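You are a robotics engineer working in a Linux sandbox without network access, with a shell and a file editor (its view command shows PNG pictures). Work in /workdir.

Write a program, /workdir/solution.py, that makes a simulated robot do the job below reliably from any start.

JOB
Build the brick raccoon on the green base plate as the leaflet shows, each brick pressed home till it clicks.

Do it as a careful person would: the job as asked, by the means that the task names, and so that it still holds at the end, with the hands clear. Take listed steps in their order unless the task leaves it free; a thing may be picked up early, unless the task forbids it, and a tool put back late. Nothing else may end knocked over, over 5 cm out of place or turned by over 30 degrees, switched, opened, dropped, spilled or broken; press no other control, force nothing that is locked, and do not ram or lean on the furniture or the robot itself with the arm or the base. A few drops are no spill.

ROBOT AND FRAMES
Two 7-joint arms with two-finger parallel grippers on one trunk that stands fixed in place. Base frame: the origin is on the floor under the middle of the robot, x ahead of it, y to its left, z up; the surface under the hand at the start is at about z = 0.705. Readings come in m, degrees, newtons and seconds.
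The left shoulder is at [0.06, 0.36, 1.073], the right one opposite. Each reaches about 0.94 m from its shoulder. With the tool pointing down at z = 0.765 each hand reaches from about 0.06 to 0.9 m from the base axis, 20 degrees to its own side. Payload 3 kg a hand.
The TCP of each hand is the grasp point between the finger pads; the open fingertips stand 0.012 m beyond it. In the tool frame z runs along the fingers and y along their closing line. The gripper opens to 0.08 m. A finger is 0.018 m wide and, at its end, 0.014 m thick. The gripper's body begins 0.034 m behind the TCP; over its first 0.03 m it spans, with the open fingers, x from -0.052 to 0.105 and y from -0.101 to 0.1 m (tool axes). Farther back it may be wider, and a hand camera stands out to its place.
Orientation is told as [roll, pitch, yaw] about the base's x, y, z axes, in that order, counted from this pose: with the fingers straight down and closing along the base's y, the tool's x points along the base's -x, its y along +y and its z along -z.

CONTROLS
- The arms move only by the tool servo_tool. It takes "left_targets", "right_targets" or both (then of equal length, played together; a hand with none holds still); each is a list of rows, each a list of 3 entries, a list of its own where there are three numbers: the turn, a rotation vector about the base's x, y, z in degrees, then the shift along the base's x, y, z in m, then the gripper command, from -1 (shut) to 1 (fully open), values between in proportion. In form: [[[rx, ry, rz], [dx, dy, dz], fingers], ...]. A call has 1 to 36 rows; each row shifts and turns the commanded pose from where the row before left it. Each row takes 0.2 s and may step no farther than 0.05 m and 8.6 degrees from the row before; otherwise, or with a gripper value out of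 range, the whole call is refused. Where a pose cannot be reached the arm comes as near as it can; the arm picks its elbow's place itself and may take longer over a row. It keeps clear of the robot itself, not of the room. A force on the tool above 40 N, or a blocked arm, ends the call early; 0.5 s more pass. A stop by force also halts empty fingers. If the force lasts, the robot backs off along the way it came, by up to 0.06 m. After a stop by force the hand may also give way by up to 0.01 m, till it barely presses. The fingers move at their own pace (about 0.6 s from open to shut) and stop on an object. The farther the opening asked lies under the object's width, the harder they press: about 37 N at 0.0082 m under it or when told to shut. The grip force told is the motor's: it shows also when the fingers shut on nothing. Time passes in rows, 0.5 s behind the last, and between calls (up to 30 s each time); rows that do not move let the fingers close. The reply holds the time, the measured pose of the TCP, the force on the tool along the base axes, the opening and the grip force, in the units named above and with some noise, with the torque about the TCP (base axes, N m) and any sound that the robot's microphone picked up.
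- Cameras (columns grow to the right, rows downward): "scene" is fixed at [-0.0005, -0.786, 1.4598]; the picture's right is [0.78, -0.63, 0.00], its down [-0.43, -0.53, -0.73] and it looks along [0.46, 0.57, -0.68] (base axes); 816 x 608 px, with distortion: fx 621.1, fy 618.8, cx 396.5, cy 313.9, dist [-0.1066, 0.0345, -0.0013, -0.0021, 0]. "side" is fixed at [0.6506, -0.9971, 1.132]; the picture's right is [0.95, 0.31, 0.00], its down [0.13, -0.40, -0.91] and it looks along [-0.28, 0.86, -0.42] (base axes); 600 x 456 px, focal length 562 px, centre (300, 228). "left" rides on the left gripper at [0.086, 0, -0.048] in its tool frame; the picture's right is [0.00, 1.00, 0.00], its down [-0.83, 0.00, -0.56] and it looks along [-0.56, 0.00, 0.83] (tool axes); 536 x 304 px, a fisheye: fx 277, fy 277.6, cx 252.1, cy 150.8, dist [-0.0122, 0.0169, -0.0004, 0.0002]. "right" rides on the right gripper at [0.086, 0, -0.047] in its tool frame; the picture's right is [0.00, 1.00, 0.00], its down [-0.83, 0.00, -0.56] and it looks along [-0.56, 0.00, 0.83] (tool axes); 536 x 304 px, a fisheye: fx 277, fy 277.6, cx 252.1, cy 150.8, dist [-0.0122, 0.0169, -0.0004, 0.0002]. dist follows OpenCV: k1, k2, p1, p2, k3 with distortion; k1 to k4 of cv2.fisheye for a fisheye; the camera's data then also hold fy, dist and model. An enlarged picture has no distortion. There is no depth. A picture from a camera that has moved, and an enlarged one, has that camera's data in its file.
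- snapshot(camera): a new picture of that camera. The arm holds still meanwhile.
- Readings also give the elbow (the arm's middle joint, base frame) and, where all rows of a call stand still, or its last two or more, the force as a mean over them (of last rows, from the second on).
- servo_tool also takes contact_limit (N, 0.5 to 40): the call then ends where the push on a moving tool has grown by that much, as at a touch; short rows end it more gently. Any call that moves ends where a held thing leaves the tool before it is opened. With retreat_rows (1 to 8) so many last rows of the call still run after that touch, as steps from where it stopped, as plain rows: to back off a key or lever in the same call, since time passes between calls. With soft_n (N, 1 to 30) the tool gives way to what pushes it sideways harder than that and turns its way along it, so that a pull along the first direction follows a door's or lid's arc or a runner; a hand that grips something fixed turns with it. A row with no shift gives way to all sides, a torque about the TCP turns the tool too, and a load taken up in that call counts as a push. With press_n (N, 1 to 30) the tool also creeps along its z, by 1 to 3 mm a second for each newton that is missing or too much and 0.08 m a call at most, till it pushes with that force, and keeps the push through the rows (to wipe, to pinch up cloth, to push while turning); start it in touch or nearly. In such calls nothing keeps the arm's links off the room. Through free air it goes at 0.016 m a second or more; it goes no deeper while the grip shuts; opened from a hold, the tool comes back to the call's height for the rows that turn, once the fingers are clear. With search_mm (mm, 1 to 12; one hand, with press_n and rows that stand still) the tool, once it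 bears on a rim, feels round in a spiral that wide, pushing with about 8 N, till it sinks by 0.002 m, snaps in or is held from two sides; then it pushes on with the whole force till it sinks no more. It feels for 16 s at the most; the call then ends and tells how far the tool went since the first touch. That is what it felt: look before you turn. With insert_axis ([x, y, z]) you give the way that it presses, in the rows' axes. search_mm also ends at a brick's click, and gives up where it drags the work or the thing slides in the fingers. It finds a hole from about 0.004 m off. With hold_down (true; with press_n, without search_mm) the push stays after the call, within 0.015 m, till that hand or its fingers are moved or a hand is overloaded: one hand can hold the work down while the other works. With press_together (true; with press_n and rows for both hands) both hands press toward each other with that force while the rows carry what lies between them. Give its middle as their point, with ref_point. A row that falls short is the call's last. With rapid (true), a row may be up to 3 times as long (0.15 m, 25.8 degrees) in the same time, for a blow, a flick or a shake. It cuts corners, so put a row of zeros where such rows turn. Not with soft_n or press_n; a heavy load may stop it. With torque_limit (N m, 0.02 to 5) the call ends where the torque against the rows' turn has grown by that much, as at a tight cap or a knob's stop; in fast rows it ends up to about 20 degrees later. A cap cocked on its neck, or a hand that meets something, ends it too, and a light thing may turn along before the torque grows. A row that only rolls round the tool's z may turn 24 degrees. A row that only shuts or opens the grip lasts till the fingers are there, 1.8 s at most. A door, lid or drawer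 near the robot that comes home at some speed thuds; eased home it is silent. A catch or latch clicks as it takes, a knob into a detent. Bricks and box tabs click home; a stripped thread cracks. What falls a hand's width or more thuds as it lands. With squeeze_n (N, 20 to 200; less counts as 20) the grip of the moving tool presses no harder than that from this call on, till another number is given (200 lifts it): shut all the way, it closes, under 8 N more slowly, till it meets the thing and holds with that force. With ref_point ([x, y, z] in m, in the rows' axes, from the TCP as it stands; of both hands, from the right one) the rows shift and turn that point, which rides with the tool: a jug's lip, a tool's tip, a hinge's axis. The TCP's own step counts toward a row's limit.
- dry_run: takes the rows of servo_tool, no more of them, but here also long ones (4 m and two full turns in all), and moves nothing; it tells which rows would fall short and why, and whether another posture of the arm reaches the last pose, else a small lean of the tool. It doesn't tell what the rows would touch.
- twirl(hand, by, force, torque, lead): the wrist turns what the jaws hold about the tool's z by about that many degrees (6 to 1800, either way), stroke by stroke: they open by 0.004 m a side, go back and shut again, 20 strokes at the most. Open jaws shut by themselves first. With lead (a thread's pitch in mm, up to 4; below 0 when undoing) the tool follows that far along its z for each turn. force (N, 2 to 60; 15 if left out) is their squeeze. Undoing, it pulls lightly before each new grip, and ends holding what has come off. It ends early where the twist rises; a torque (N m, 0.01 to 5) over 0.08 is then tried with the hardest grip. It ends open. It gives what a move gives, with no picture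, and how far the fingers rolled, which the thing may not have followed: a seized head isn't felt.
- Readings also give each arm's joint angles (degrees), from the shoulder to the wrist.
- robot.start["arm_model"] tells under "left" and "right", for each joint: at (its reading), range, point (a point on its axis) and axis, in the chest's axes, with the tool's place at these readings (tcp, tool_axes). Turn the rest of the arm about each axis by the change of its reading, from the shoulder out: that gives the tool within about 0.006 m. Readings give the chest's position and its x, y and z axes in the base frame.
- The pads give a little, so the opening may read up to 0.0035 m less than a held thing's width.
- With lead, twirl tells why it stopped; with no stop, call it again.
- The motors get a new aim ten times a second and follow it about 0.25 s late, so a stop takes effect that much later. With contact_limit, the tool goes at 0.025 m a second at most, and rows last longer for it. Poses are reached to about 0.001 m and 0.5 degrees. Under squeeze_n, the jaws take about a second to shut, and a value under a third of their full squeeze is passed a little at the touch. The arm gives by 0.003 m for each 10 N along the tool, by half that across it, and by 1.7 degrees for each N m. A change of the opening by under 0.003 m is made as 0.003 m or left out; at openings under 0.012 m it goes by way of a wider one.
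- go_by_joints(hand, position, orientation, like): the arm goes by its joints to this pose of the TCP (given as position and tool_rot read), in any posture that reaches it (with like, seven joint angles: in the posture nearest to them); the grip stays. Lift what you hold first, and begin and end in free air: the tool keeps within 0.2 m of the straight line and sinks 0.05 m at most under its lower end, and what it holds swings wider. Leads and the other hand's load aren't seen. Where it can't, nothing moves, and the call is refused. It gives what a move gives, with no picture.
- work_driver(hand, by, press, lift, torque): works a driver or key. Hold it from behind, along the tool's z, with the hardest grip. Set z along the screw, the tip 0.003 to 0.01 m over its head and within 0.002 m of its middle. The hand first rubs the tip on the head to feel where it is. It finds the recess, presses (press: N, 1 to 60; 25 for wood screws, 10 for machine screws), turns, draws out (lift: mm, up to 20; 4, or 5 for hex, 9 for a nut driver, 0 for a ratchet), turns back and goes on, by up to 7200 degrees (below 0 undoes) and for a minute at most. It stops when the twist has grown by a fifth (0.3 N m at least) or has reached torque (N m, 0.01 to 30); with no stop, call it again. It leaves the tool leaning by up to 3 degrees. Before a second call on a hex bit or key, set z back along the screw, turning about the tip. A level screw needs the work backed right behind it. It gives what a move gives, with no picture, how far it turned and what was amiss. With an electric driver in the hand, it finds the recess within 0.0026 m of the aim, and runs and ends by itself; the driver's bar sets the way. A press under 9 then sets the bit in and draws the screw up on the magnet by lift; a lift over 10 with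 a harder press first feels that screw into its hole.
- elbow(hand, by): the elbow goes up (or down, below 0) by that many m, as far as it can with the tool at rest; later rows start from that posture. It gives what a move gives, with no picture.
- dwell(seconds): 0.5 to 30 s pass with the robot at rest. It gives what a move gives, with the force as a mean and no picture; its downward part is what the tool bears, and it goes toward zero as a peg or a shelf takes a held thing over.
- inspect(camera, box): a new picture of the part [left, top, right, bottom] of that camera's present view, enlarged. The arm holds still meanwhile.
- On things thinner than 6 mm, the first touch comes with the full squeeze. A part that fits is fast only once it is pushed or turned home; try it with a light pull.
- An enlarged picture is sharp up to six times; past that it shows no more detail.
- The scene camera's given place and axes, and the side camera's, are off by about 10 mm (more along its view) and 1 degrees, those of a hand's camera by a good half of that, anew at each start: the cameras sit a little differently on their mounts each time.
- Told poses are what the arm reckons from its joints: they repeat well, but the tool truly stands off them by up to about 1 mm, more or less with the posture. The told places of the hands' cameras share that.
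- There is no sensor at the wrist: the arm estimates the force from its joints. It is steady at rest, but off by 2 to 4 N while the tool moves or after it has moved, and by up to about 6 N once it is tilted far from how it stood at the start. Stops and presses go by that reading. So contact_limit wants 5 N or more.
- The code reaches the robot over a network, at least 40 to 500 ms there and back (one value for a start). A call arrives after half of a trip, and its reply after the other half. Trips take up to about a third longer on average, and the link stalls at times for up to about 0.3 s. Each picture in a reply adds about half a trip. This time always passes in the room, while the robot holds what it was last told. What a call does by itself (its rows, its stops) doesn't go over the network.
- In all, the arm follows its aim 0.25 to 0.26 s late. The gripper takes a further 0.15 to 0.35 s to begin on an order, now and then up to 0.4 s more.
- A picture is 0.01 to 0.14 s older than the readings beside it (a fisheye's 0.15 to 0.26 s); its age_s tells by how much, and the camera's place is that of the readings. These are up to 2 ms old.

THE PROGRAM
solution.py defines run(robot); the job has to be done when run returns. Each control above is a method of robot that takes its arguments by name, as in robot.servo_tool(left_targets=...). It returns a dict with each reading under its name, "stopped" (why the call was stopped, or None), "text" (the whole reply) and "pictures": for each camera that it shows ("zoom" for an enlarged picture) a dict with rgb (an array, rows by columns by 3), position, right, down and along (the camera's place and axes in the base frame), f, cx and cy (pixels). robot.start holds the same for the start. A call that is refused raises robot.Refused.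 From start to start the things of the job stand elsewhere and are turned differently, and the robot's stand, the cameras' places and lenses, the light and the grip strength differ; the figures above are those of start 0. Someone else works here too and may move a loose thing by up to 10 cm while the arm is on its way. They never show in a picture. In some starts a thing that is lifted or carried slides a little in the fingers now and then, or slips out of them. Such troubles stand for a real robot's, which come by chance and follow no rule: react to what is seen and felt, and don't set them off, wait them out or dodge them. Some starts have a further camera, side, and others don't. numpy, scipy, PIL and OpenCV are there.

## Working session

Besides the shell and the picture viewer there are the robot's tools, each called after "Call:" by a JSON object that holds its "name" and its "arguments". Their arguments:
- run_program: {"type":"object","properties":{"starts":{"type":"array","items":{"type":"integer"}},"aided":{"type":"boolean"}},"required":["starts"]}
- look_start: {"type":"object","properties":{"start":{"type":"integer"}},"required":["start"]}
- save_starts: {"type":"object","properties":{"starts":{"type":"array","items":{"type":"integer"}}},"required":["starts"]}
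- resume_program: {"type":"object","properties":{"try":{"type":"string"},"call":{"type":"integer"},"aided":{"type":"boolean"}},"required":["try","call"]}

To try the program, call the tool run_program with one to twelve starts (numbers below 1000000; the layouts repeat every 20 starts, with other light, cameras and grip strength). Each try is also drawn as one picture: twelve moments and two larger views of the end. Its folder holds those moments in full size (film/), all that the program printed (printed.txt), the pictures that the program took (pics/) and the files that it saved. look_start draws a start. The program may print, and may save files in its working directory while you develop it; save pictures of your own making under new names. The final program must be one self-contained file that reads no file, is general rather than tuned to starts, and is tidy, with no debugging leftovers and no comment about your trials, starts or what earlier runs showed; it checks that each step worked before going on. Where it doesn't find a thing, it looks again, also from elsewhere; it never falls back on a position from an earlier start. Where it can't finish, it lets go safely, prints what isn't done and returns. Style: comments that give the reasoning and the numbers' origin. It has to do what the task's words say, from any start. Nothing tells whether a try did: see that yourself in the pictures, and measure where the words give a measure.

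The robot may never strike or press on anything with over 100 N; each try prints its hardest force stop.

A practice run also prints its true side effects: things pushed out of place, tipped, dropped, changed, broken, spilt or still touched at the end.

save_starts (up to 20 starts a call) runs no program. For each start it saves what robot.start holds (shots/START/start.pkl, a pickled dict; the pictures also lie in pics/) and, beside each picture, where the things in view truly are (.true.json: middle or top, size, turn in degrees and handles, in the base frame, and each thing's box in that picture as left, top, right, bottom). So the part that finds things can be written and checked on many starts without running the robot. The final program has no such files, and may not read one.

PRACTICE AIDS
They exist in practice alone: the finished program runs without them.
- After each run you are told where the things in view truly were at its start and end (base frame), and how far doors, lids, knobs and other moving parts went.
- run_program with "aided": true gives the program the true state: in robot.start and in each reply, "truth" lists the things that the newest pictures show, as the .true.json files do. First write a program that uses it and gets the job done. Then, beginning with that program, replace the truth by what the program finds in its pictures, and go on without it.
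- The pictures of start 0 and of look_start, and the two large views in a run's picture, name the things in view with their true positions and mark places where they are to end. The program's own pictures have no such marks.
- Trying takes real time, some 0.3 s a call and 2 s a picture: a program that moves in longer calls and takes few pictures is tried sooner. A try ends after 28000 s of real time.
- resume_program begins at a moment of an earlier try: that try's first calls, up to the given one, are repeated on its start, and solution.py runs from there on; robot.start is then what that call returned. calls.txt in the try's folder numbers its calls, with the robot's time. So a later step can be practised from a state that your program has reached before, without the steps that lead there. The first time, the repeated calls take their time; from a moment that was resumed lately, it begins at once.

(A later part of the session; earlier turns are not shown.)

```bash
cd /workdir && cat src/20_vision.py src/22_search.py
```

```text
# The hand camera's place and axes on the tool, as told; each start's own error is calibrated.
CAMERA_MOUNT = pose((0.086, 0, -0.0475), unit(np.array([[0, 1, 0], [-0.827, 0, -0.562], [-0.562, 0, 0.827]])).T)


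class View:
    """An enlarged (so undistorted) picture with the pose of its camera."""

    def __init__(self, picture, correction=None):
        axes = np.array([picture["right"], picture["down"], picture["along"]], float).T
        u, _, vt = np.linalg.svd(axes)
        self.told = pose(picture["position"], u @ vt)
        self.pose = self.told if correction is None else self.told @ correction
        self.f = picture["f"]
        self.centre = np.array([picture["cx"], picture["cy"]]) - 0.5    # pixel middles are whole numbers
        self.rgb = picture["rgb"].astype(np.float32)

    @property
    def eye(self):
        return self.pose[:3, 3]

    def project(self, points):
        q = (np.asarray(points) - self.eye) @ self.pose[:3, :3]
        return self.centre + self.f * q[..., :2] / np.maximum(q[..., 2:], 1e-3)

    def on_level(self, pixels, z):
        """Where the pixels' rays meet the level plane at height z."""
        q = (np.asarray(pixels, float) - self.centre) / self.f
        rays = np.concatenate([q, np.ones_like(q[..., :1])], -1) @ self.pose[:3, :3].T
        return self.eye + rays * (z - self.eye[2]) / np.minimum(rays[..., 2:], -0.05)

    def pixel_size(self, point):
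        return max((point - self.eye) @ self.pose[:3, 2], 0.02) / self.f

    def shows(self, pixels, margin=0):
        size = np.array(self.rgb.shape[1::-1])
        return ((pixels >= margin) & (pixels <= size - 1 - margin)).all(-1)

    def sample(self, image, pixels):
        """Values of an image of this view at any array of pixels."""
        grid = np.ascontiguousarray(pixels, np.float32)
        flat = grid.reshape(len(grid), -1, 2)
        values = cv2.remap(image, flat, None, cv2.INTER_LINEAR, borderMode=cv2.BORDER_REPLICATE)
        return values.reshape(grid.shape[:-1] + image.shape[2:])

    def coarse(self, factor):
        """The same view with pixels so many times as large."""
        small = object.__new__(View)
        small.__dict__.update(self.__dict__)
        side = int(round(len(self.rgb) / max(factor, 1.0)))
        scale = side / len(self.rgb)
        small.rgb = cv2.resize(self.rgb, (side, side), interpolation=cv2.INTER_AREA)
        small.f, small.centre = self.f * scale, (self.centre + 0.5) * scale - 0.5
        return small


class Model:
    """Solids that are fixed to each other, as points on their edges and on the rims of their stud holes."""

    def __init__(self, parts, spacing=2.5 * MM, rim_points=12):
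        self.parts = parts
        rows = []
        for index, (solid, T) in enumerate(parts):
            R = T[:3, :3]
            for i, j, face_a, face_b in solid.edges:
                start, along = solid.corners[i], solid.corners[j] - solid.corners[i]
                n = max(1, int(norm(along) / spacing))
                faces = R @ solid.normals[face_a], R @ solid.normals[face_b]
                rows += [(carry(T, start + along * (k + 1) / (n + 1)), R @ unit(along), *faces, index, -1)
                         for k in range(n)]
            for number, stud in enumerate(solid.studs):
                for a in np.arange(rim_points) * 2 * np.pi / rim_points:
                    point = stud + HOLE_RADIUS * np.array([np.cos(a), np.sin(a), 0])
                    rows.append((carry(T, point), R @ (-np.sin(a), np.cos(a), 0), R[:, 2], R[:, 2], index, number))
        columns = [np.array(column) for column in zip(*rows)]
        buried = np.zeros(len(rows), bool)
        for index, (solid, T) in enumerate(parts):
            depth = (carry(inverse(T), columns[0]) @ solid.normals.T - solid.offsets).max(1)
            buried |= (depth < -0.5 * MM) & (columns[4] != index)
        self.points, self.tangents, self.face_a, self.face_b, self.part, self.stud = (c[~buried] for c in columns)
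        self.hull = np.vstack([carry(T, solid.hull) for solid, T in parts])
        self.middle = (self.hull.min(0) + self.hull.max(0)) / 2

    def seen(self, T, view, blockers=()):
        """Indices of the points that the view shows with the model at pose T."""
        eye = carry(inverse(T), view.eye)
        sight = unit(eye - self.points)
        facing = np.stack([(sight * self.face_a).sum(1), (sight * self.face_b).sum(1)])
        # A face seen under less than 7 degrees has its edges too near together to tell apart.
        keep = (facing.max(0) > np.where(self.stud < 0, 0.12, 0.3))
        keep = np.flatnonzero(keep & view.shows(view.project(carry(T, self.points)), 4))
        others = [(solid, inverse(T) @ place, 1.0 * MM) for solid, place in blockers]
        for solid, place, margin in [(s, p, -0.05 * MM) for s, p in self.parts] + others:
            back = inverse(place)
            lifted = self.points[keep] + 0.3 * MM * sight[keep]
            keep = keep[~solid.hides(carry(back, lifted), carry(back, eye), margin)]
        return keep

    def trace(self, T, view, keep):
        """Places, pixels and picture normals of these points; on a hole's rim the normal points outward."""
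        points = carry(T, self.points[keep])
        pixels = view.project(points)
        along = unit(view.project(points + 0.2 * MM * self.tangents[keep] @ T[:3, :3].T) - pixels)
        return points, pixels, np.stack([-along[:, 1], along[:, 0]], 1)


MODELS = {name: Model([(solid, np.eye(4))]) for name, solid in SHAPES.items()}


def edge_profiles(view, pixels, normals, holes, half, length):
    """How edge-like the picture is (0 to 1) at each pixel's step along the normals, from -half to half.

    Each profile is a mean over `length` pixels along the edge, which lifts black-on-black edges out of the
    grain. The contrast is taken against the root of the brightness, as the grain grows that way too.
    """
    across = np.arange(-half - 2, half + 3)[None, :, None, None] * normals[:, None, None]
    tangents = np.stack([normals[:, 1], -normals[:, 0]], 1) * np.where(holes, 0.45, 1.0)[:, None]
    along = np.linspace(-length / 2, length / 2, 7)[None, None, :, None] * tangents[:, None, None]
    line = view.sample(view.rgb, pixels[:, None, None] + across + along).mean(2)
    slope = (2 * (line[:, 3:-1] - line[:, 1:-3]) + line[:, 4:] - line[:, :-4]) / 3
    contrast = np.where(holes[:, None], slope.mean(2).clip(0), np.sqrt((slope ** 2).mean(2)))
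    return contrast / np.sqrt(line[:, 2:-2].mean(2) + 8)


def strongest_edges(profiles):
    """The three highest peaks of each profile: their offsets in pixels and their strengths (0 to 1)."""
    before, middle, after = profiles[:, :-2], profiles[:, 1:-1], profiles[:, 2:]
    peaks = np.where((middle > before) & (middle >= after), middle, 0)
    shift = 0.5 * (after - before) / np.maximum(2 * middle - before - after, 1e-6)
    offsets = np.arange(middle.shape[1]) - middle.shape[1] // 2 + shift.clip(-0.5, 0.5)
    best = np.argsort(-peaks, 1)[:, :3]
    height = np.take_along_axis(peaks, best, 1)
    return np.take_along_axis(offsets, best, 1), height ** 2 / (height ** 2 + EDGE_CONTRAST ** 2)


EDGE_CONTRAST = 0.8     # about three times what the grain alone gives in edge_profiles


class Fit:
    """A model's pose after fitting, with how well the pictures bear each point out (0 to 1)."""

    def __init__(self, model, T, index, support):
        self.pose, self.support = T, support
        self.part, self.stud = model.part[index], model.stud[index]
        self.quality = float(support.mean()) if len(support) else 0.0

    def of(self, chosen):
        return float(self.support[chosen].mean()) if chosen.any() else 0.0


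def fit_model(model, start, views, freedom, axes=np.eye(3), reach=1.5 * MM, blockers=()):
    """Move the model from `start` till its edges lie on those of the pictures.

    freedom: how far it may be off along (m) and about (degrees) the given axes. Each point is drawn to
    the edges near it, in a window that narrows from `reach` to about a pixel.
    """
    spread = np.concatenate([freedom[:3], np.radians(freedom[3:])])
    pivot, total, T = carry(start, model.middle), np.zeros(6), start
    index, support = np.zeros(0, int), np.zeros(0)
    for window in (reach, reach / 2, reach / 4, 0):
        blocks = []
        for view in views:
            size = view.pixel_size(pivot)
            if window and window < size:
                continue
            view = view.coarse(window / size / 5)
            size = view.pixel_size(pivot)
            keep = model.seen(T, view, blockers)
            if len(keep) < 8:
                continue
            points, pixels, normals = model.trace(T, view, keep)
            half = int(max(window, 0.5 * MM) / size) + 3
            profiles = edge_profiles(view, pixels, normals, model.stud[keep] >= 0, half, max(2.5 * MM / size, 4))
            offsets, strengths = strongest_edges(profiles)
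            moves = [np.tile(a, (len(points), 1)) for a in axes.T] + [np.cross(a, points - pivot) for a in axes.T]
            slopes = np.stack([((view.project(points + 1e-5 * m) - pixels) * normals).sum(1) / 1e-5 for m in moves], 1)
            blocks.append((keep, offsets * size, strengths, slopes * size, np.full(len(keep), max(size, 0.15 * MM))))
        if not blocks:
            continue
        index, offsets, strengths, slopes, grain = (np.concatenate(b) for b in zip(*blocks))
        step = np.zeros(6)
        for share in (0.7, 0.6, 0.5, 0.4, 0.3, 0.25):
            width = np.maximum(window * share, grain)[:, None]
            pull = strengths * np.exp(-0.5 * ((offsets - (slopes @ step)[:, None]) / width) ** 2)
            target = (pull ** 2 * offsets).sum(1) / np.maximum((pull ** 2).sum(1), 1e-12)
            # Neighbouring points err together, so each counts for a ninth of a measurement.
            weight = pull.max(1) / (3 * grain) ** 2
            normal = slopes.T @ (slopes * weight[:, None]) + np.diag(spread ** -2.0)
            step = np.linalg.solve(normal, slopes.T @ (weight * target) - total / spread ** 2)
        total = total + step
        R = cv2.Rodrigues(axes @ total[3:])[0]
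        T = pose(pivot + axes @ total[:3] - R @ pivot, R) @ start
        miss = (offsets - (slopes @ step)[:, None]) / np.maximum(1.2 * grain, 0.3 * MM)[:, None]
        support = (strengths * np.exp(-0.5 * miss ** 2)).max(1)
    return Fit(model, T, index, support)


class EdgeMaps:
    """A view at a coarse scale, as maps of edge strength (0 to 1) by direction, for trying many poses."""

    BINS = 16

    def __init__(self, view, point, size=0.7 * MM):
        self.view = view.coarse(size / view.pixel_size(point))
        image = cv2.GaussianBlur(self.view.rgb, (0, 0), 0.7)
        gain = 1 / np.sqrt(image.mean(2, keepdims=True) + 8)
        gx, gy = (cv2.Sobel(image, cv2.CV_32F, a, 1 - a) * gain / 3 for a in (1, 0))
        lines, rims = [], []
        for a in np.arange(self.BINS) * 2 * np.pi / self.BINS:
            across, along = gx * np.cos(a) + gy * np.sin(a), gy * np.cos(a) - gx * np.sin(a)
            stray = np.sqrt((along ** 2).mean(2))
            lines.append(np.sqrt((across ** 2).mean(2)) - stray)
            rims.append(across.mean(2) - stray)
        maps = np.array(lines + rims, np.float32).clip(0) ** 2
        maps = maps / (maps + EDGE_CONTRAST ** 2)
        self.maps = np.array([0.5 * (m + cv2.dilate(m, np.ones((3, 3)))) for m in maps])
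        self.maps[:, [0, -1], :] = self.maps[:, :, [0, -1]] = 0.3

    def rate(self, model, T, shifts, blockers=()):
        """Mean edge strength on the model at pose T moved by each of the shifts."""
        view, side = self.view, self.maps.shape[1]
        keep = model.seen(T, view, blockers)
        if len(keep) < 12:
            return np.zeros(len(shifts))
        keep = keep[::1 + len(keep) // 300]
        points, _, normals = model.trace(T, view, keep)
        bins = np.round(np.arctan2(normals[:, 1], normals[:, 0]) * self.BINS / (2 * np.pi)).astype(int) % self.BINS
        bins += self.BINS * (model.stud[keep] >= 0)
        R = view.pose[:3, :3]
        q = ((points - view.eye) @ R).T.astype(np.float32)[:, None, :] + (shifts @ R).T.astype(np.float32)[:, :, None]
        u, v = ((q[k] / q[2] * view.f + view.centre[k] + 0.5).astype(np.int32).clip(0, side - 1) for k in (0, 1))
        return self.maps.ravel()[(bins * side + v) * side + u].mean(1)

    def best(self, model, starts, shifts, count=1, blockers=()):
        """The best shift of each start; of those, the `count` best as (rating, pose)."""
        found = []
        for T in starts:
            ratings = self.rate(model, T, shifts, blockers)
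            found.append((float(ratings.max()), pose(shifts[ratings.argmax()]) @ T))
        return sorted(found, key=lambda item: -item[0])[:count]


def lattice(x, y, z=0.0, step=1.5 * MM):
    """Shifts on a grid that reaches so far each way along the three axes."""
    ticks = [np.arange(-round(r / step), round(r / step) + 1) * step for r in (x, y, z)]
    return np.array(list(itertools.product(*ticks)))


def spun(T, degrees, axis=UP, about=None):
    """The pose T turned about an axis through its origin or through the given point."""
    about = T[:3, 3] if about is None else about
    R = turn(axis, degrees)
    return pose(about - R @ about, R) @ T


def green_patches(view):
    """Outlines of the patches in the plate's green, largest first; gaps up to 20 mm are bridged."""
    r, g, b = cv2.GaussianBlur(view.rgb, (0, 0), 1.5).transpose(2, 0, 1) + 4
    mask = ((g > 1.35 * r) & (g > 1.2 * b)).astype(np.uint8)
    mask = cv2.morphologyEx(mask, cv2.MORPH_OPEN, np.ones((3, 3)))
    outlines = cv2.findContours(mask, cv2.RETR_EXTERNAL, cv2.CHAIN_APPROX_NONE)[0]
    return [o[:, 0].astype(float) for o in sorted(outlines, key=cv2.contourArea, reverse=True) if len(o) > 60]


def box_round(points):
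    """Middle, length, width and heading of the smallest level rectangle round the points."""
    (x, y), (a, b), angle = cv2.minAreaRect((points[:, :2] / MM).astype(np.float32))
    return np.array([x, y]) * MM, max(a, b) * MM, min(a, b) * MM, angle + (90 if b > a else 0)


def find_bare_plate(view, table):
    """The empty plate in one view, whose camera may still be off by 15 mm; None if it isn't there."""
    model = MODELS["plate"]
    for outline in green_patches(view)[:3]:
        middle, length, width, heading = box_round(view.on_level(outline, table + PLATE_HEIGHT))
        scale = 16 * PITCH / (length + width - 3 * MM)     # the studs and the rim widen the patch a little
        if not (0.8 < scale < 1.25 and 1.3 < length / width < 2.0):
            continue
        top = view.eye + scale * (np.append(middle, table + PLATE_HEIGHT) - view.eye)
        start = pose(top - PLATE_HEIGHT * UP, yaw=heading)
        starts = [spun(start, a) for a in (-3, -1.5, 0, 1.5, 3)]
        sight = unit(top - view.eye)
        shifts = np.vstack([lattice(6 * MM, 6 * MM) + sight * d * MM for d in (-9, -6, -3, 0, 3, 6, 9)])
        start = EdgeMaps(view, top).best(model, starts, shifts)[0][1]
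        fit = fit_model(model, start, [view], [0.01, 0.01, 0.01, 1.5, 1.5, 3], reach=2 * MM)
        if fit.quality > 0.5:
            return fit
    return None


def solve_mount(views, plates):
    """The camera's true seat on the hand: the one with which all views put the plate in one place.

    Returns the correction of the told camera pose, the plate's pose and the remaining miss.
    """
    marks = np.array([(x, y, PLATE_HEIGHT) for x in (-0.04, 0.04) for y in (-0.04, 0.04)])
    plates = [T if T[:3, 0] @ plates[0][:3, 0] > 0 else T @ pose(yaw=180) for T in plates]
    seen = [carry(inverse(view.pose) @ T, marks) for view, T in zip(views, plates)]

    def unpack(x):
        return pose(x[:3], cv2.Rodrigues(x[3:6])[0]), pose(x[6:9], yaw=np.degrees(x[9]))

    def misses(x):
        correction, plate = unpack(x)
        gaps = [carry(view.told @ correction, points) - carry(plate, marks) for view, points in zip(views, seen)]
        return np.concatenate([np.ravel(gaps) / (0.3 * MM), x[:3] / (8 * MM), x[3:6] / np.radians(1)])

    first = np.concatenate([np.zeros(6), plates[0][:3, 3], [np.radians(yaw_of(plates[0]))]])
    result = least_squares(misses, first, loss="soft_l1", x_scale=1e-3)
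    return (*unpack(result.x), float(np.sqrt(np.mean(result.fun[:-6] ** 2))) * 0.3 * MM)
```

```bash
cd /workdir && cat src/24_bricks.py src/26_table.py src/30_scene.py
```

```text
# How many quarter turns about the vertical look different, for each shape.
QUARTERS = {"2x2": 1, "2x3": 2, "2x6": 2, "slope": 4}
# Brightness against the wood beside them: black reads about 0.25, grey 0.73 and white 1.2.
SHADES = {"black": 0.25, "grey": 0.73, "white": 1.2}


class Colours:
    """A view's pixels sorted into bare wood, plate green and the neutral tones of the bricks.

    All is judged against the wood in the same picture, which takes out the camera's cast and exposure.
    """

    def __init__(self, view):
        self.view = view
        r, g, b = cv2.GaussianBlur(view.rgb, (0, 0), 1.2).transpose(2, 0, 1) + 4
        warm, tint = np.log(r / b), np.log(g / np.sqrt(r * b))
        self.green = (g > 1.35 * r) & (g > 1.2 * b)
        # Wood is 0.35 to 0.75 warm and 0.1 to 0.2 tinted; a neutral brick is about 0.5 less warm than it.
        likely = (warm > 0.3) & (warm < 0.9) & (tint > 0.03) & (tint < 0.3) & (g > 30)
        cooler = warm - (np.median(warm[likely]) if likely.any() else 0.55)
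        wood = (np.abs(cooler) < 0.24) & (tint > 0) & (tint < 0.32)
        self.brightness = g
        self.level = self.spread(g, wood & (g > 0.6 * self.spread(g, wood)))
        dark = g < 0.4 * self.level
        self.wood = wood & ~dark
        self.neutral = ((cooler < -0.24) & (cooler > -0.85) | dark) & (np.abs(tint - 0.05) < 0.17) & ~self.green

    @staticmethod
    def spread(image, known):
        """The image's mean over the known pixels round about, within some tenth of the picture."""
        small = [cv2.resize(a.astype(np.float32), (32, 32), interpolation=cv2.INTER_AREA) for a in (image * known, known)]
        total, share = (cv2.GaussianBlur(a, (0, 0), 2.5) + 0.01 * a.mean() + 1e-6 for a in small)
        return cv2.resize(total / share, image.shape[::-1])

    def at(self, image, points):
        """An image's values at the pixels of these points."""
        return self.view.sample(image.astype(np.float32), self.view.project(points)[:, None])[:, 0]

    def shade(self, shape, T):
        """Brightness of a brick against the wood, on the face that looks up; a slope's roof may glare, so not there."""
        solid = SHAPES[shape]
        if T[2, 2] < 0.9:
            inside = silhouette(self.view, solid, T, -2 * MM, upper=True)
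            return float(np.median((self.brightness / self.level)[inside])) if inside.any() else SHADES["grey"]
        top = lattice(solid.high[0] - 2 * MM, solid.high[1] - 2 * MM, step=2 * MM) + HEIGHT * UP
        apart = np.linalg.norm(top[:, None, :2] - solid.studs[None, :, :2], axis=2).min(1)
        top = carry(T, top[(apart > STUD_RADIUS + MM) & (apart < 0.7 * PITCH) & (top[:, 0] < solid.studs[:, 0].max() + 7 * MM)])
        return float(np.median(self.at(self.brightness, top) / self.at(self.level, top)))


def silhouette(view, solid, T, margin=0.0, upper=False):
    """Mask of the pixels that a solid covers, grown by the margin; with `upper`, less its sides.

    The sides are lit by the table, so they can have the very colour of the wood.
    """
    points = carry(T, solid.hull)
    points = points[points[:, 2] > points[:, 2].min() + 5 * MM] if upper else points
    mask = np.zeros(view.rgb.shape[:2], np.uint8)
    cv2.fillConvexPoly(mask, cv2.convexHull(view.project(points).clip(-9000, 9000).round().astype(np.int32)), 1)
    reach = int(round(abs(margin) / view.pixel_size(points.mean(0))))
    disc = cv2.getStructuringElement(cv2.MORPH_ELLIPSE, (2 * reach + 1,) * 2)
    return (cv2.dilate if margin > 0 else cv2.erode)(mask, disc) > 0


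class Brick:
    """A loose brick as seen. `grain` is a pixel's size on it in the best picture, `shades` its brightness in each."""

    def __init__(self, shape, T, quality, grain, shade):
        self.shape, self.solid, self.pose = shape, SHAPES[shape], T
        self.quality, self.grain, self.shades = quality, grain, [shade]
        self.colour = None

    @property
    def middle(self):
        return carry(self.pose, self.solid.middle)

    @property
    def upright(self):
        return self.pose[2, 2] > 0.97

    def unlikeness(self, colour):
        """Glare from the lamps only ever adds brightness, so the darkest sighting counts."""
        return abs(np.sqrt(min(self.shades)) - np.sqrt(SHADES[colour]))

    def overlaps(self, other):
        return any((np.abs(carry(inverse(a.pose), b.middle) - a.solid.middle) < a.solid.high - a.solid.middle + 4 * MM).all()
                   for a, b in ((self, other), (other, self)))


def guess_bricks(maps, seed, floor_at, span, blockers):
    """The likeliest shapes and poses of an upright brick that covers the seed and is at most `span` long."""
    guesses = []
    for shape, quarters in QUARTERS.items():
        half = SHAPES[shape].high
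        if 2 * half[0] > max(span + 10 * MM, 2 * PITCH):
            continue
        step = 3 if shape == "2x6" else 6       # so that no corner is more than 1.3 mm off the nearest try
        shifts = lattice(half[0] - 3 * MM, half[1] - 3 * MM)
        found = []
        for yaw in range(0, 90 * quarters, step):
            start = pose(np.append(seed[:2], floor_at(seed)), yaw=yaw)
            found += maps.best(MODELS[shape], [start], shifts @ start[:3, :3].T, 1, blockers)
        guesses += [(rating, shape, T) for rating, T in sorted(found, key=lambda item: -item[0])[:quarters + 1]]
    top = max(rating for rating, _, _ in guesses)
    return [(shape, pose((T[0, 3], T[1, 3], floor_at(T[:3, 3])), T[:3, :3]))
            for rating, shape, T in guesses if rating > max(top - 0.12, 0.45)]


def weigh(colours, shape, start, blockers):
    """Fit a guess. Returns the evidence for it and the brick, or None if the picture doesn't bear it out.

    The evidence is a sum over the edge points, so a long brick wins over a short one that matches one end of it.
    """
    view = colours.view
    fit = fit_model(MODELS[shape], start, [view], [3 * MM, 3 * MM, 0.7 * MM, 0.3, 0.3, 4], reach=2 * MM, blockers=blockers)
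    inside = silhouette(view, SHAPES[shape], fit.pose, -1.5 * MM, upper=True)
    if len(fit.support) < 30 or not inside.any():
        return None
    filled = 1 - colours.wood[inside].mean()
    if fit.quality < 0.5 or filled < 0.75 or fit.of(fit.stud >= 0) < 0.45:
        return None
    brick = Brick(shape, fit.pose, fit.quality, view.pixel_size(fit.pose[:3, 3]), colours.shade(shape, fit.pose))
    return (fit.support - 0.5).sum() * filled ** 2, brick


def find_bricks(colours, floor_at, wanted, blockers, known):
    """The upright bricks that a view shows whole, and the middles of the other brick-coloured patches.

    floor_at gives the height of what lies under a point, wanted tells where to search, and the known bricks
    are tried first where they were.
    """
    view = colours.view
    level = floor_at(view.eye)
    size = view.pixel_size(view.on_level(np.array(view.rgb.shape[:2]) / 2, level))
    neutral = cv2.morphologyEx(colours.neutral.astype(np.uint8), cv2.MORPH_CLOSE, np.ones((int(3 * MM / size) | 1,) * 2))
    for solid, T in blockers:
        neutral[silhouette(view, solid, T, 2 * MM)] = 0
    pixels = np.stack(np.meshgrid(*(np.arange(n) for n in neutral.shape[::-1])), -1)
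    labels = cv2.connectedComponents(neutral)[1]
    left = neutral * wanted(view.on_level(pixels, level + HEIGHT))
    found, patches, blockers, maps = [], [], list(blockers), None
    for _ in range(40):
        depth = cv2.distanceTransform(np.pad(left, 1), cv2.DIST_L2, 3)[1:-1, 1:-1]
        row, column = np.unravel_index(depth.argmax(), depth.shape)
        seed = view.on_level([column, row], level + 0.7 * HEIGHT)
        if depth.max() * view.pixel_size(seed) < 6 * MM:
            break
        cv2.circle(left, (int(column), int(row)), int(depth.max() + 2), 0, -1)
        maps = maps or EdgeMaps(view, seed)
        patch = pixels[labels == labels[row, column]]
        span = box_round(view.on_level(patch, seed[2]))[1] if view.shows(patch, 1).all() else np.inf
        guesses = [(other.shape, other.pose) for other in known if silhouette(view, other.solid, other.pose)[row, column]]
        weighed = [weigh(colours, *guess, blockers) for guess in guesses + guess_bricks(maps, seed, floor_at, span, blockers)]
        brick = max(filter(None, weighed), key=lambda item: item[0], default=(0, None))[1]
        if brick and brick.quality > 0.66:
            blockers.append((brick.solid, brick.pose))
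            left[silhouette(view, brick.solid, brick.pose, 2 * MM)] = 0
        if brick and view.shows(view.project(carry(brick.pose, brick.solid.hull)), 6).all():
            found.append(brick)
        else:
            patches.append(seed)
    bricks = []
    for brick in sorted(found, key=lambda brick: -brick.quality):
        if not any(brick.overlaps(other) for other in bricks):
            bricks.append(brick)
    return bricks, patches


# The trays, measured in pictures from above and by touch.
TRAY_HALF = np.array([133.5 * MM, 148.5 * MM])     # to the middle of the rim
TRAY_FLOOR = 5 * MM
RIM_HEIGHT = 14 * MM
RIM_WIDTH = 6 * MM
CELL = 15 * MM


def level_grid(middle, half, step, z):
    """Points of a level grid as an array of x by y by 3."""
    x, y = (middle[k] + np.arange(-round(half[k] / step), round(half[k] / step) + 1) * step for k in (0, 1))
    return np.stack(np.broadcast_arrays(x[:, None], y[None, :], z), -1)


def find_trays(views, middle, table):
    """Poses of the trays within 0.8 m of the middle, found by their rims: bright lines between two shadows."""
    step, side = 1.5 * MM, 3
    grid = level_grid(middle, (0.36, 0.8), step, table + RIM_HEIGHT - 2 * MM)
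    layers = []
    for colours in views:
        pixels = colours.view.project(grid)
        wood = colours.view.sample(colours.wood.astype(np.float32), pixels) > 0.5
        light = cv2.GaussianBlur(np.log(colours.view.sample(colours.brightness, pixels)), (0, 0), 0.7)
        layers.append((light, wood & colours.view.shows(pixels, 8)))
    seen = np.maximum(sum(wood.astype(np.float32) for _, wood in layers), 1)
    ridges = []
    for axis in (0, 1):
        ridge = sum(wood * (light - (np.roll(light, side, axis) + np.roll(light, -side, axis)) / 2).clip(-0.2, 0.4)
                    for light, wood in layers)
        ridges.append((ridge / seen).astype(np.float32))
    centre = tuple((np.array(grid.shape[1::-1]) - 1) / 2)
    found = []
    for quarter, yaw in itertools.product((0, 1), np.arange(-45, 45, 0.75)):
        half = np.round(TRAY_HALF[::1 - 2 * quarter] / step).astype(int)
        warp = cv2.getRotationMatrix2D(centre, -yaw, 1)
        sides = []
        for axis, ridge in enumerate(ridges):
            box = (2 * half[1], 1) if axis == 0 else (1, 2 * half[0])
            line = cv2.blur(cv2.warpAffine(ridge, warp, grid.shape[1::-1]), box)
            sides += [np.roll(line, sign * half[axis], axis) for sign in (1, -1)]
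        score = np.mean(sides, 0) + np.min(sides, 0)
        for part in (slice(0, int(centre[0])), slice(int(centre[0]), None)):
            row, column = np.unravel_index(score[:, part].argmax(), score[:, part].shape)
            offset = np.array([row - centre[1], column + part.start - centre[0], 0]) * step
            place = np.append(middle[:2], table) + turn(UP, yaw) @ offset
            found.append((score[:, part].max(), pose(place, yaw=yaw + 90 * quarter)))
    trays = []
    for score, T in sorted(found, key=lambda item: -item[0]):
        if score > 0.38 and all(norm(T[:3, 3] - other[:3, 3]) > 2 * TRAY_HALF[0] for other in trays):
            trays.append(T)
    return trays


def find_clutter(sightings, start, table):
    """Middles of the 15 mm cells behind `start` that bear other things, like the leaflet and the toys.

    sightings: views as Colours, each with the known solids in it. A cell counts if some view shows it pale or
    coloured and none shows its wood. That also takes in what a tall thing hides, which errs on the safe side.
    """
    grid = level_grid(start + [0.2, 0, 0], (0.2, 0.8), CELL / 3, table)
    bare, covered = np.zeros((2,) + grid.shape[:2], bool)
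    for colours, known in sightings:
        view = colours.view
        showy = ~colours.wood & (~colours.neutral | (colours.brightness > 0.6 * colours.level))
        free = np.ones_like(showy)
        for solid, T in known:
            free &= ~silhouette(view, solid, T, 4 * MM)
        pixels = view.project(grid)
        for result, mask, share in ((bare, colours.wood, 0.4), (covered, showy, 0.7)):
            result |= cv2.blur(view.sample((mask & free).astype(np.float32), pixels) * view.shows(pixels), (3, 3)) > share
    cells = (covered & ~bare)[::3, ::3]
    cells &= cv2.blur(cells.astype(np.float32), (3, 3)) > 2.5 / 9       # specks and scribbles stand in nobody's way
    # The nearest three cells of each line are all that a hand coming from the robot can meet.
    return grid[::3, ::3][cells & (np.cumsum(cells, 0) <= 3)]


CLUTTER_HEIGHT = 0.27   # taken for all other things on the table: the top of the leaflet, the tallest of them


def box_of(solid, T):
    """The upright box round a solid: x, y, heading (radians), half length, half width and the height of its top."""
    points = carry(T, solid.hull)
    middle, length, width, heading = box_round(points)
    return (*middle, np.radians(heading), length / 2, width / 2, points[:, 2].max())


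def level_gaps(points, boxes):
    """How far each point is outside each box, seen from above."""
    dx, dy = (points[:, None, k] - boxes[:, k] for k in (0, 1))
    c, s = np.cos(boxes[:, 2]), np.sin(boxes[:, 2])
    return np.maximum(np.abs(dx * c + dy * s) - boxes[:, 3], np.abs(dy * c - dx * s) - boxes[:, 4])


def clearance(points, boxes):
    """The least room between the points and the boxes, beside or above them."""
    if not len(boxes):
        return np.inf
    return float(np.maximum(level_gaps(points, boxes), points[:, None, 2] - boxes[:, 5]).min())


class Scene:
    """All that is known about the table: the plate with what is built on it, the loose bricks and the obstacles."""

    def __init__(self, plate):
        self.plate, self.table = plate, plate[2, 3]
        self.trays, self.loose, self.built = [], [], []
        self.clutter = np.zeros((0, 6))
        self.model = MODELS["plate"]

    def parts(self, slots=None):
        """The plate and the bricks on it as solids with their poses in the base frame."""
        slots = self.built if slots is None else slots
        return [(SHAPES["plate"], self.plate)] + [(slot.solid, self.plate @ slot.pose) for slot in slots]

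    def add(self, slot):
        self.built.append(slot)
        self.model = Model([(SHAPES["plate"], np.eye(4))] + [(slot.solid, slot.pose) for slot in self.built])
        self.name_colours()

    def floor_at(self, point):
        in_tray = any((np.abs(carry(inverse(T), point)[:2]) < TRAY_HALF).all() for T in self.trays)
        return self.table + TRAY_FLOOR * in_tray

    def rims(self):
        """The trays' rims as boxes, with 1 mm more each side for how well they are known."""
        boxes = []
        for T, axis, sign in itertools.product(self.trays, (0, 1), (1, -1)):
            middle = T[:2, 3] + sign * TRAY_HALF[axis] * T[:2, axis]
            boxes.append((*middle, np.radians(yaw_of(T) + 90 * axis), RIM_WIDTH / 2 + MM,
                          TRAY_HALF[1 - axis] + RIM_WIDTH / 2, self.table + RIM_HEIGHT))
        return boxes

    def boxes(self, loose=None, slots=None):
        """Boxes round the rims, the building and the loose bricks: all as they are, or only those given."""
        bricks = [(brick.solid, brick.pose) for brick in (self.loose if loose is None else loose)]
        return np.array(self.rims() + [box_of(*part) for part in self.parts(slots) + bricks])

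    def set_clutter(self, cells):
        self.clutter = np.array([(x, y, 0, CELL / 2, CELL / 2, self.table + CLUTTER_HEIGHT) for x, y, _ in cells]).reshape(-1, 6)

    def work_area(self, points, margin=0.0):
        """Which points lie in the strip of the table that the trays and the plate take up, grown by the margin."""
        rows = [T[0, 3] + sign * TRAY_HALF[0] for T in self.trays for sign in (1, -1)]
        rows += [self.plate[0, 3] + reach for reach in ((-0.05, 0.05) if self.trays else (-0.2, 0.1))]
        return (points[..., 0] > min(rows) - margin) & (points[..., 0] < max(rows) + margin)

    def notice(self, colours, fingers, wanted):
        """Bring the loose bricks up to date from a view. Returns those seen in it and the unexplained patches."""
        view, blockers = colours.view, self.parts() + fingers
        for brick in list(self.loose):
            inside = silhouette(view, brick.solid, brick.pose, -3 * MM, upper=True)
            if view.shows(view.project(brick.middle), 10) and inside.any() and colours.wood[inside].mean() > 0.5:
                self.loose.remove(brick)
        found, patches = find_bricks(colours, self.floor_at, wanted, blockers, self.loose)
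        seen = []
        for brick in found:
            known = [other for other in self.loose if brick.overlaps(other)]
            if known and brick.grain > 0.7 * known[0].grain and brick.quality < known[0].quality - 0.08:
                # A poorer sight than the one before tells only about the colour.
                if known[0].shape == brick.shape:
                    known[0].shades += brick.shades
                continue
            if known and known[0].shape == brick.shape:
                brick.shades += known[0].shades
            self.loose = [other for other in self.loose if other not in known] + [brick]
            seen.append(brick)
        self.name_colours()
        return seen, patches

    def name_colours(self):
        """Deal out the colours that are still wanted of each shape by the bricks' brightness."""
        for shape in QUARTERS:
            bricks = [brick for brick in self.loose if brick.shape == shape]
            wanted = [slot.colour for slot in RACCOON if slot.shape == shape and slot not in self.built]
            for brick in bricks:
                brick.colour = None
            if bricks and wanted:
                costs = np.array([[brick.unlikeness(colour) ** 2 for colour in wanted] for brick in bricks])
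                for row, column in zip(*linear_sum_assignment(costs)):
                    bricks[row].colour = wanted[column] if costs[row, column] < 0.27 ** 2 else None

    def missing(self):
        """How many of the bricks still to be built haven't been found."""
        return len(RACCOON) - len(self.built) - sum(brick.colour is not None for brick in self.loose)

    def borders_agree(self, colours, plate, blockers):
        """Whether the green ends where this pose puts the plate's sides; the studs alone fit a whole pitch off too."""
        view, half = colours.view, SHAPES["plate"].high
        solids = [(slot.solid, plate @ slot.pose) for slot in self.built] + blockers
        for axis, sign, (outward, green) in itertools.product((0, 1), (1, -1), ((-4 * MM, 1), (13 * MM, 0))):
            points = np.full((15, 3), PLATE_HEIGHT)
            points[:, axis], points[:, 1 - axis] = sign * (half[axis] + outward), np.linspace(-0.85, 0.85, 15) * half[1 - axis]
            points = carry(plate, points)
            points = points[view.shows(view.project(points), 4)]
            for solid, T in solids:
                points = points[~solid.hides(carry(inverse(T), points), carry(inverse(T), view.eye), 3 * MM)]
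            if len(points) >= 4 and abs(colours.at(colours.green, points).mean() - green) > 0.6:
                return False
        return True

    def track(self, colours, blockers, wide=False):
        """Find the building in a view, near its last place or (wide) anywhere. Returns the fit, or None."""
        view = colours.view
        blockers = blockers + [(brick.solid, brick.pose) for brick in self.loose if norm(brick.middle - self.plate[:3, 3]) < 0.15]
        starts, shifts = [spun(self.plate, a) for a in (0, -2, 2, -4, 4)], lattice(9 * MM, 9 * MM)
        if wide:
            rows, columns = np.nonzero(colours.green)
            green = view.on_level(np.stack([columns, rows], 1), self.table + PLATE_HEIGHT)
            green = green[(np.linalg.norm(green - self.plate[:3, 3], axis=1) < 0.2) & self.work_area(green, 0.08)]
            if len(green) < 200:
                return None
            middle = pose(np.append(np.median(green[:, :2], 0), self.table), self.plate[:3, :3])
            starts, shifts = [spun(middle, a) for a in range(-90, 90, 3)], lattice(0.04, 0.04, step=2 * MM)
        best = None
        for _, start in EdgeMaps(view, carry(self.plate, self.model.middle)).best(self.model, starts, shifts, 2 + 3 * wide, blockers):
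            fit = fit_model(self.model, start, [view], [4 * MM, 4 * MM, MM, 0.3, 0.3, 3], reach=2 * MM, blockers=blockers)
            if fit.quality > (best.quality if best else 0.5) and self.borders_agree(colours, fit.pose, blockers):
                best = fit
        if best:
            self.plate = pose(np.append(best.pose[:2, 3], self.table), yaw=yaw_of(best.pose))
        return best
```

```bash
cd /workdir && cat dev/dbg.py dev/show.sh dev/res.py dev/rp.py dev/dv.py; ls runs | tail -20; df -h /workdir | tail -1
```

```text
# ---- development only
import pickle,time,traceback
np.set_printoptions(precision=4,suppress=True,linewidth=200)
_LOG=open('log.txt','w'); _N=[0,0.0]; _REC=[]
def log(*a):
    print('[%d %.0fs]'%tuple(_N),*a,file=_LOG,flush=True)
def _p(T): return '(%.4f %.4f %.4f y%.1f)'%(*T[:3,3],yaw_of(T))
def _extra(r): return ' | '.join(l for l in r['text'].split('\n') if not l.startswith(('left_','right_','chest','time','left joints','right joints','picture','truth')) and l.strip())[:420]
class Spy:
    def __init__(s,robot): s.r=robot; s.start=robot.start; s.Refused=robot.Refused
    def __getattr__(s,name):
        def call(**k):
            r=getattr(s.r,name)(**k); _N[0]+=1; _N[1]=r.get('time',_N[1])
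            if name=='servo_tool':
                side='left' if 'left_targets' in k else 'right'; o={a:b for a,b in k.items() if 'targets' not in a}; e=_extra(r)
                if e and e!='heard: click' and not e.startswith('stops so far') or '|' in e: log('  servo',side,len(k[side+'_targets']),o,'pos',r[side+'_position'],'F',r[side+'_ft_force'],'w',r[side+'_grip_width'],e)
            return r
        return call
def _wrap(cls,name,after):
    f=getattr(cls,name) if cls else globals()[name]
    def g(*a,**k):
        t=time.process_time(); r=f(*a,**k); after(r,time.process_time()-t,*a,**k); return r
    if cls: setattr(cls,name,g)
    else: globals()[name]=g
def _rel(T): return '%s mm rot %s'%((T[:3,3]*1000).round(2),turn_vector(T[:3,:3]).round(2))
_wrap(Builder,'calibrate',lambda r,t,s,arm: log('cal',arm.side,_rel(arm.correction),_p(s.scene.plate)))
_wrap(Builder,'survey',lambda r,t,s: log('survey',len(s.scene.loose),'missing',s.scene.missing(),'trays',[_p(T) for T in s.scene.trays],'plate',_p(s.scene.plate),'cpu %.0f'%t))
_wrap(Planner,'next_move',lambda m,t,s,slot: log('PLAN',slot,'->',m and (m.arm.side,m.brick.colour,m.brick.shape,_p(m.brick.pose),'grip',(m.grip.pose[:3,3]*1000).round(1).tolist(),'open %.0f'%(m.opening*1000),'cost %.1f'%m.cost,'slot' if m.slot else 'SHIFT '+_p(m.goal)),'cpu %.1f'%t))
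_wrap(Scene,'notice',lambda r,t,s,*a: log('  notice',[(b.colour,b.shape,round(b.quality,2),round(b.shades[0],2))+(() if b.upright else ('TIPPED',)) for b in r[0]],'patches',len(r[1]),'missing',s.missing(),'cpu %.1f'%t))
_wrap(Scene,'track',lambda f,t,s,*a,**k: log('  track',k,f and ('q %.2f'%f.quality,_p(f.pose),'tilt',turn_vector(f.pose[:3,:3]@turn(UP,-yaw_of(f.pose)))[:2].round(2).tolist(),'last %.2f'%f.of(f.part==len(s.built))),'cpu %.1f'%t))
_wrap(None,'held_pose',lambda f,t,view,arm,shape,exp,bl: log('  held q %.2f'%f.quality,_rel(inverse(arm.tool)@f.pose@inverse(exp)@arm.tool),'cpu %.1f'%t))
_wrap(Builder,'pick',lambda r,t,s,m: log('  pick',r,'w',m.arm.width))
_TR=[]
def _pr(r,t,s,arm,tool,*a,**k):
    log('  PRESS',r,s.held.shape,' '.join('(%.1f %.1f %.1f|%.0f %.0f %.0f)'%(*((inverse(tool)@T)[:3,3]*[1000,1000,-1000]),*F) for T,F in _TR))
_wrap(Builder,'press',_pr)
_wrap(Builder,'lost',lambda r,t,s,*a: log('LOST handled'))
_wrap(Builder,'search',lambda r,t,s,*a: log('SEARCH done, missing',s.scene.missing()))
_wrap(Builder,'find_building',lambda r,t,s,*a: log('FOUND building',_p(s.scene.plate)))
_run=run
def run(robot):
    try: _run(Spy(robot))
    except Exception:
        log(traceback.format_exc()); print(traceback.format_exc()[-600:])
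def _dump(b):
    sc=b.scene
    def br(x): return x and dict(x.__dict__,solid=None)
    arms=[{k:(dict(v,rgb=np.zeros(v['rgb'].shape[:2]+(0,))) if k=='lens' else v) for k,v in a.__dict__.items() if k not in('robot','reply')} for a in b.arms]
    extra={k:v for k,v in b.__dict__.items() if k not in ('robot','arms','active','scene','planner','held','fresh') and isinstance(v,(int,float,bool,np.ndarray,str))}
    pickle.dump(dict(arms=arms,replies=[{k:v for k,v in a.reply.items() if k!='pictures'} for a in b.arms],active=b.active and b.active.side,held=br(b.held),extra=extra,
        scene=dict(plate=sc.plate,table=sc.table,trays=sc.trays,clutter=sc.clutter),loose=[br(x) for x in sc.loose],built=[RACCOON.index(s) for s in sc.built]),open('state_%d.pkl'%_N[0],'wb'))
def _restore(robot,d):
    b=object.__new__(Builder); b.robot=robot; b.arms=[]
    def br(x):
        if not x: return None
        o=object.__new__(Brick); o.__dict__.update(x); o.solid=SHAPES[o.shape]; return o
    for a,r in zip(d['arms'],d['replies']):
        o=object.__new__(Arm); o.__dict__.update(a); o.robot=robot; o.reply=r; b.arms.append(o)
    b.active={a.side:a for a in b.arms}.get(d['active']); b.held=br(d['held']); b.fresh=[]; b.__dict__.update(d['extra'])
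    sc=b.scene=Scene(d['scene']['plate']); sc.__dict__.update(d['scene']); sc.loose=[br(x) for x in d['loose']]
    for i in d['built']: sc.add(RACCOON[i])
    b.planner=Planner(sc,b.arms); return b
def _before(cls,name,pre):
    f=getattr(cls,name)
    def g(*a,**k): pre(*a,**k); return f(*a,**k)
    setattr(cls,name,g)
_before(Builder,'fill',lambda s,slot: (_dump(s),log('== FILL',slot)))
_VLOG=open('verbose.txt','w')
_before(Builder,'press',lambda *a,**k: _TR.clear())
def _fl(r,t,s,poses,**k):
    _TR.append((s.tool,s.force))
    print('[%d %.0fs]'%tuple(_N),s.side,len(poses),k,'tool',(s.tool[:3,3]*1000).round(2),'aim-tool',((s.aim-s.tool)[:3,3]*1000).round(2),turn_vector(s.aim[:3,:3]@s.tool[:3,:3].T).round(2),'F',s.force,'w',s.width,r,file=_VLOG,flush=True)
_wrap(Arm,'follow',_fl)
#!/bin/bash
cd /workdir; awk -F'[][ ]' -v a=$2 -v b=$3 '$2>=a && $2<=b' runs/$1/log.txt runs/$1/verbose.txt | sort -s -t'[' -k2,2n | sed -e 's/  */ /g' -e 's/ cpu [0-9.]*//' -e "s/{'pushing': True}/P/" -e 's/ w 0.03.. True//' | cut -c1-${4:-200}
# usage: res.py RUN CALL [experiment.py]  -> solution.py that resumes from the saved state
import sys,base64,glob,zlib
run,call=sys.argv[1:3]
src=''.join(open(f).read() for f in sorted(glob.glob('/workdir/src/*.py')))+open('/workdir/dev/dbg.py').read()
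blob=base64.b64encode(zlib.compress(open('/workdir/runs/%s/state_%s.pkl'%(run,call),'rb').read())).decode()
src+='''
import base64,zlib
_STATE=pickle.loads(zlib.decompress(base64.b64decode("%s")))
_N[0]=%s
def experiment(b): b.build()
'''%(blob,call)
if len(sys.argv)>3: src+=open(sys.argv[3]).read()
src+='''
def run(robot):
    try: experiment(_restore(Spy(robot),_STATE))
    except Exception:
        log(traceback.format_exc()); print(traceback.format_exc()[-600:])
'''
open('/workdir/solution.py','w').write(src)
# replay helpers: state(run,call) -> builder ; pic(run,call,arm) -> view taken by that call
from dv import *
import os,re
_cwd=os.getcwd(); os.makedirs('/tmp/rp',exist_ok=True); os.chdir('/tmp/rp')
_d=open('/workdir/dev/dbg.py').read(); exec(_d[_d.index('def _restore'):_d.index('def _before')]); exec(_d[_d.index('def _p(T)'):_d.index('def _extra')]); exec(_d[_d.index('def _rel'):_d.index("_wrap(Builder,'calibrate'")])
os.chdir(_cwd)
def state(run,call):
    ns=sorted(int(re.findall(r'(\d+)\.pkl',f)[0]) for f in glob.glob('/workdir/runs/%s/state_*.pkl'%run)); n=max([k for k in ns if k<=call] or ns[:1])
    return _restore(None,pickle.load(open('/workdir/runs/%s/state_%d.pkl'%(run,n),'rb')))
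def picfile(run,call):
    calls=[int(l.split()[0]) for l in open('/workdir/runs/%s/calls.txt'%run) if 'inspect' in l]
    fs=sorted(glob.glob('/workdir/runs/%s/pics/*zoom.png'%run),key=lambda f:int(f.split('/')[-1].split('_')[0]))
    return fs[calls.index(call)-len(calls)]
def pic(run,call,arm,width=0.041):
    v=View(loadpic(picfile(run,call)),arm.correction); T=v.told@inverse(CAMERA_MOUNT)
    e=Rotation.from_matrix(T[:3,:3]@FINGERS_DOWN).as_euler('xyz',degrees=True)
    arm.reply=dict(arm.reply); arm.reply[arm.side+'_position']=T[:3,3]; arm.reply[arm.side+'_tool_rot']=e; arm.reply[arm.side+'_grip_width']=width
    return v
import sys,glob,pickle,json,time
sys.path.insert(0,'/workdir/dev')
def load(upto=99):
    src=''.join(open(f).read() for f in sorted(glob.glob('/workdir/src/*.py')) if int(f.split('/')[-1][:2])<=upto)
    open('/tmp/_sol.py','w').write(src)
    return compile(src,'/tmp/_sol.py','exec')
exec(load())
from mont import mont
np.set_printoptions(precision=4,suppress=True,linewidth=160)
def canvas(view,scale=1,gain=1.4):
    im=(255*(view.rgb[...,::-1].clip(0,255)/255)**(1/gain)).astype(np.uint8).copy()
    return cv2.resize(im,None,fx=scale,fy=scale,interpolation=cv2.INTER_CUBIC) if scale!=1 else im
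def draw(im,view,model,T,col=(0,0,255),blockers=(),scale=1):
    k=model.seen(T,view,blockers); px=view.project(carry(T,model.points[k]))
    for p in px: cv2.circle(im,tuple(int(v) for v in np.round(((p+.5)*scale-.5)*16)),int(12*scale**.5),col,-1,cv2.LINE_AA,4)
    return im
def loadpic(path):
    p=json.load(open(path.replace('.png','.json'))); p['rgb']=cv2.imread(path)[...,::-1].copy(); return p
011_start17
011_start18
011_start19
012_start3
013_start2
014_start2
015_start2
015_start5
016_start2
016_start5
017_start2
018_start2
019_start2
019_start5
020_start0
020_start1
020_start2
020_start3
020_start4
020_start5
/dev/vda        252G  2.6G   79G   4% /
```

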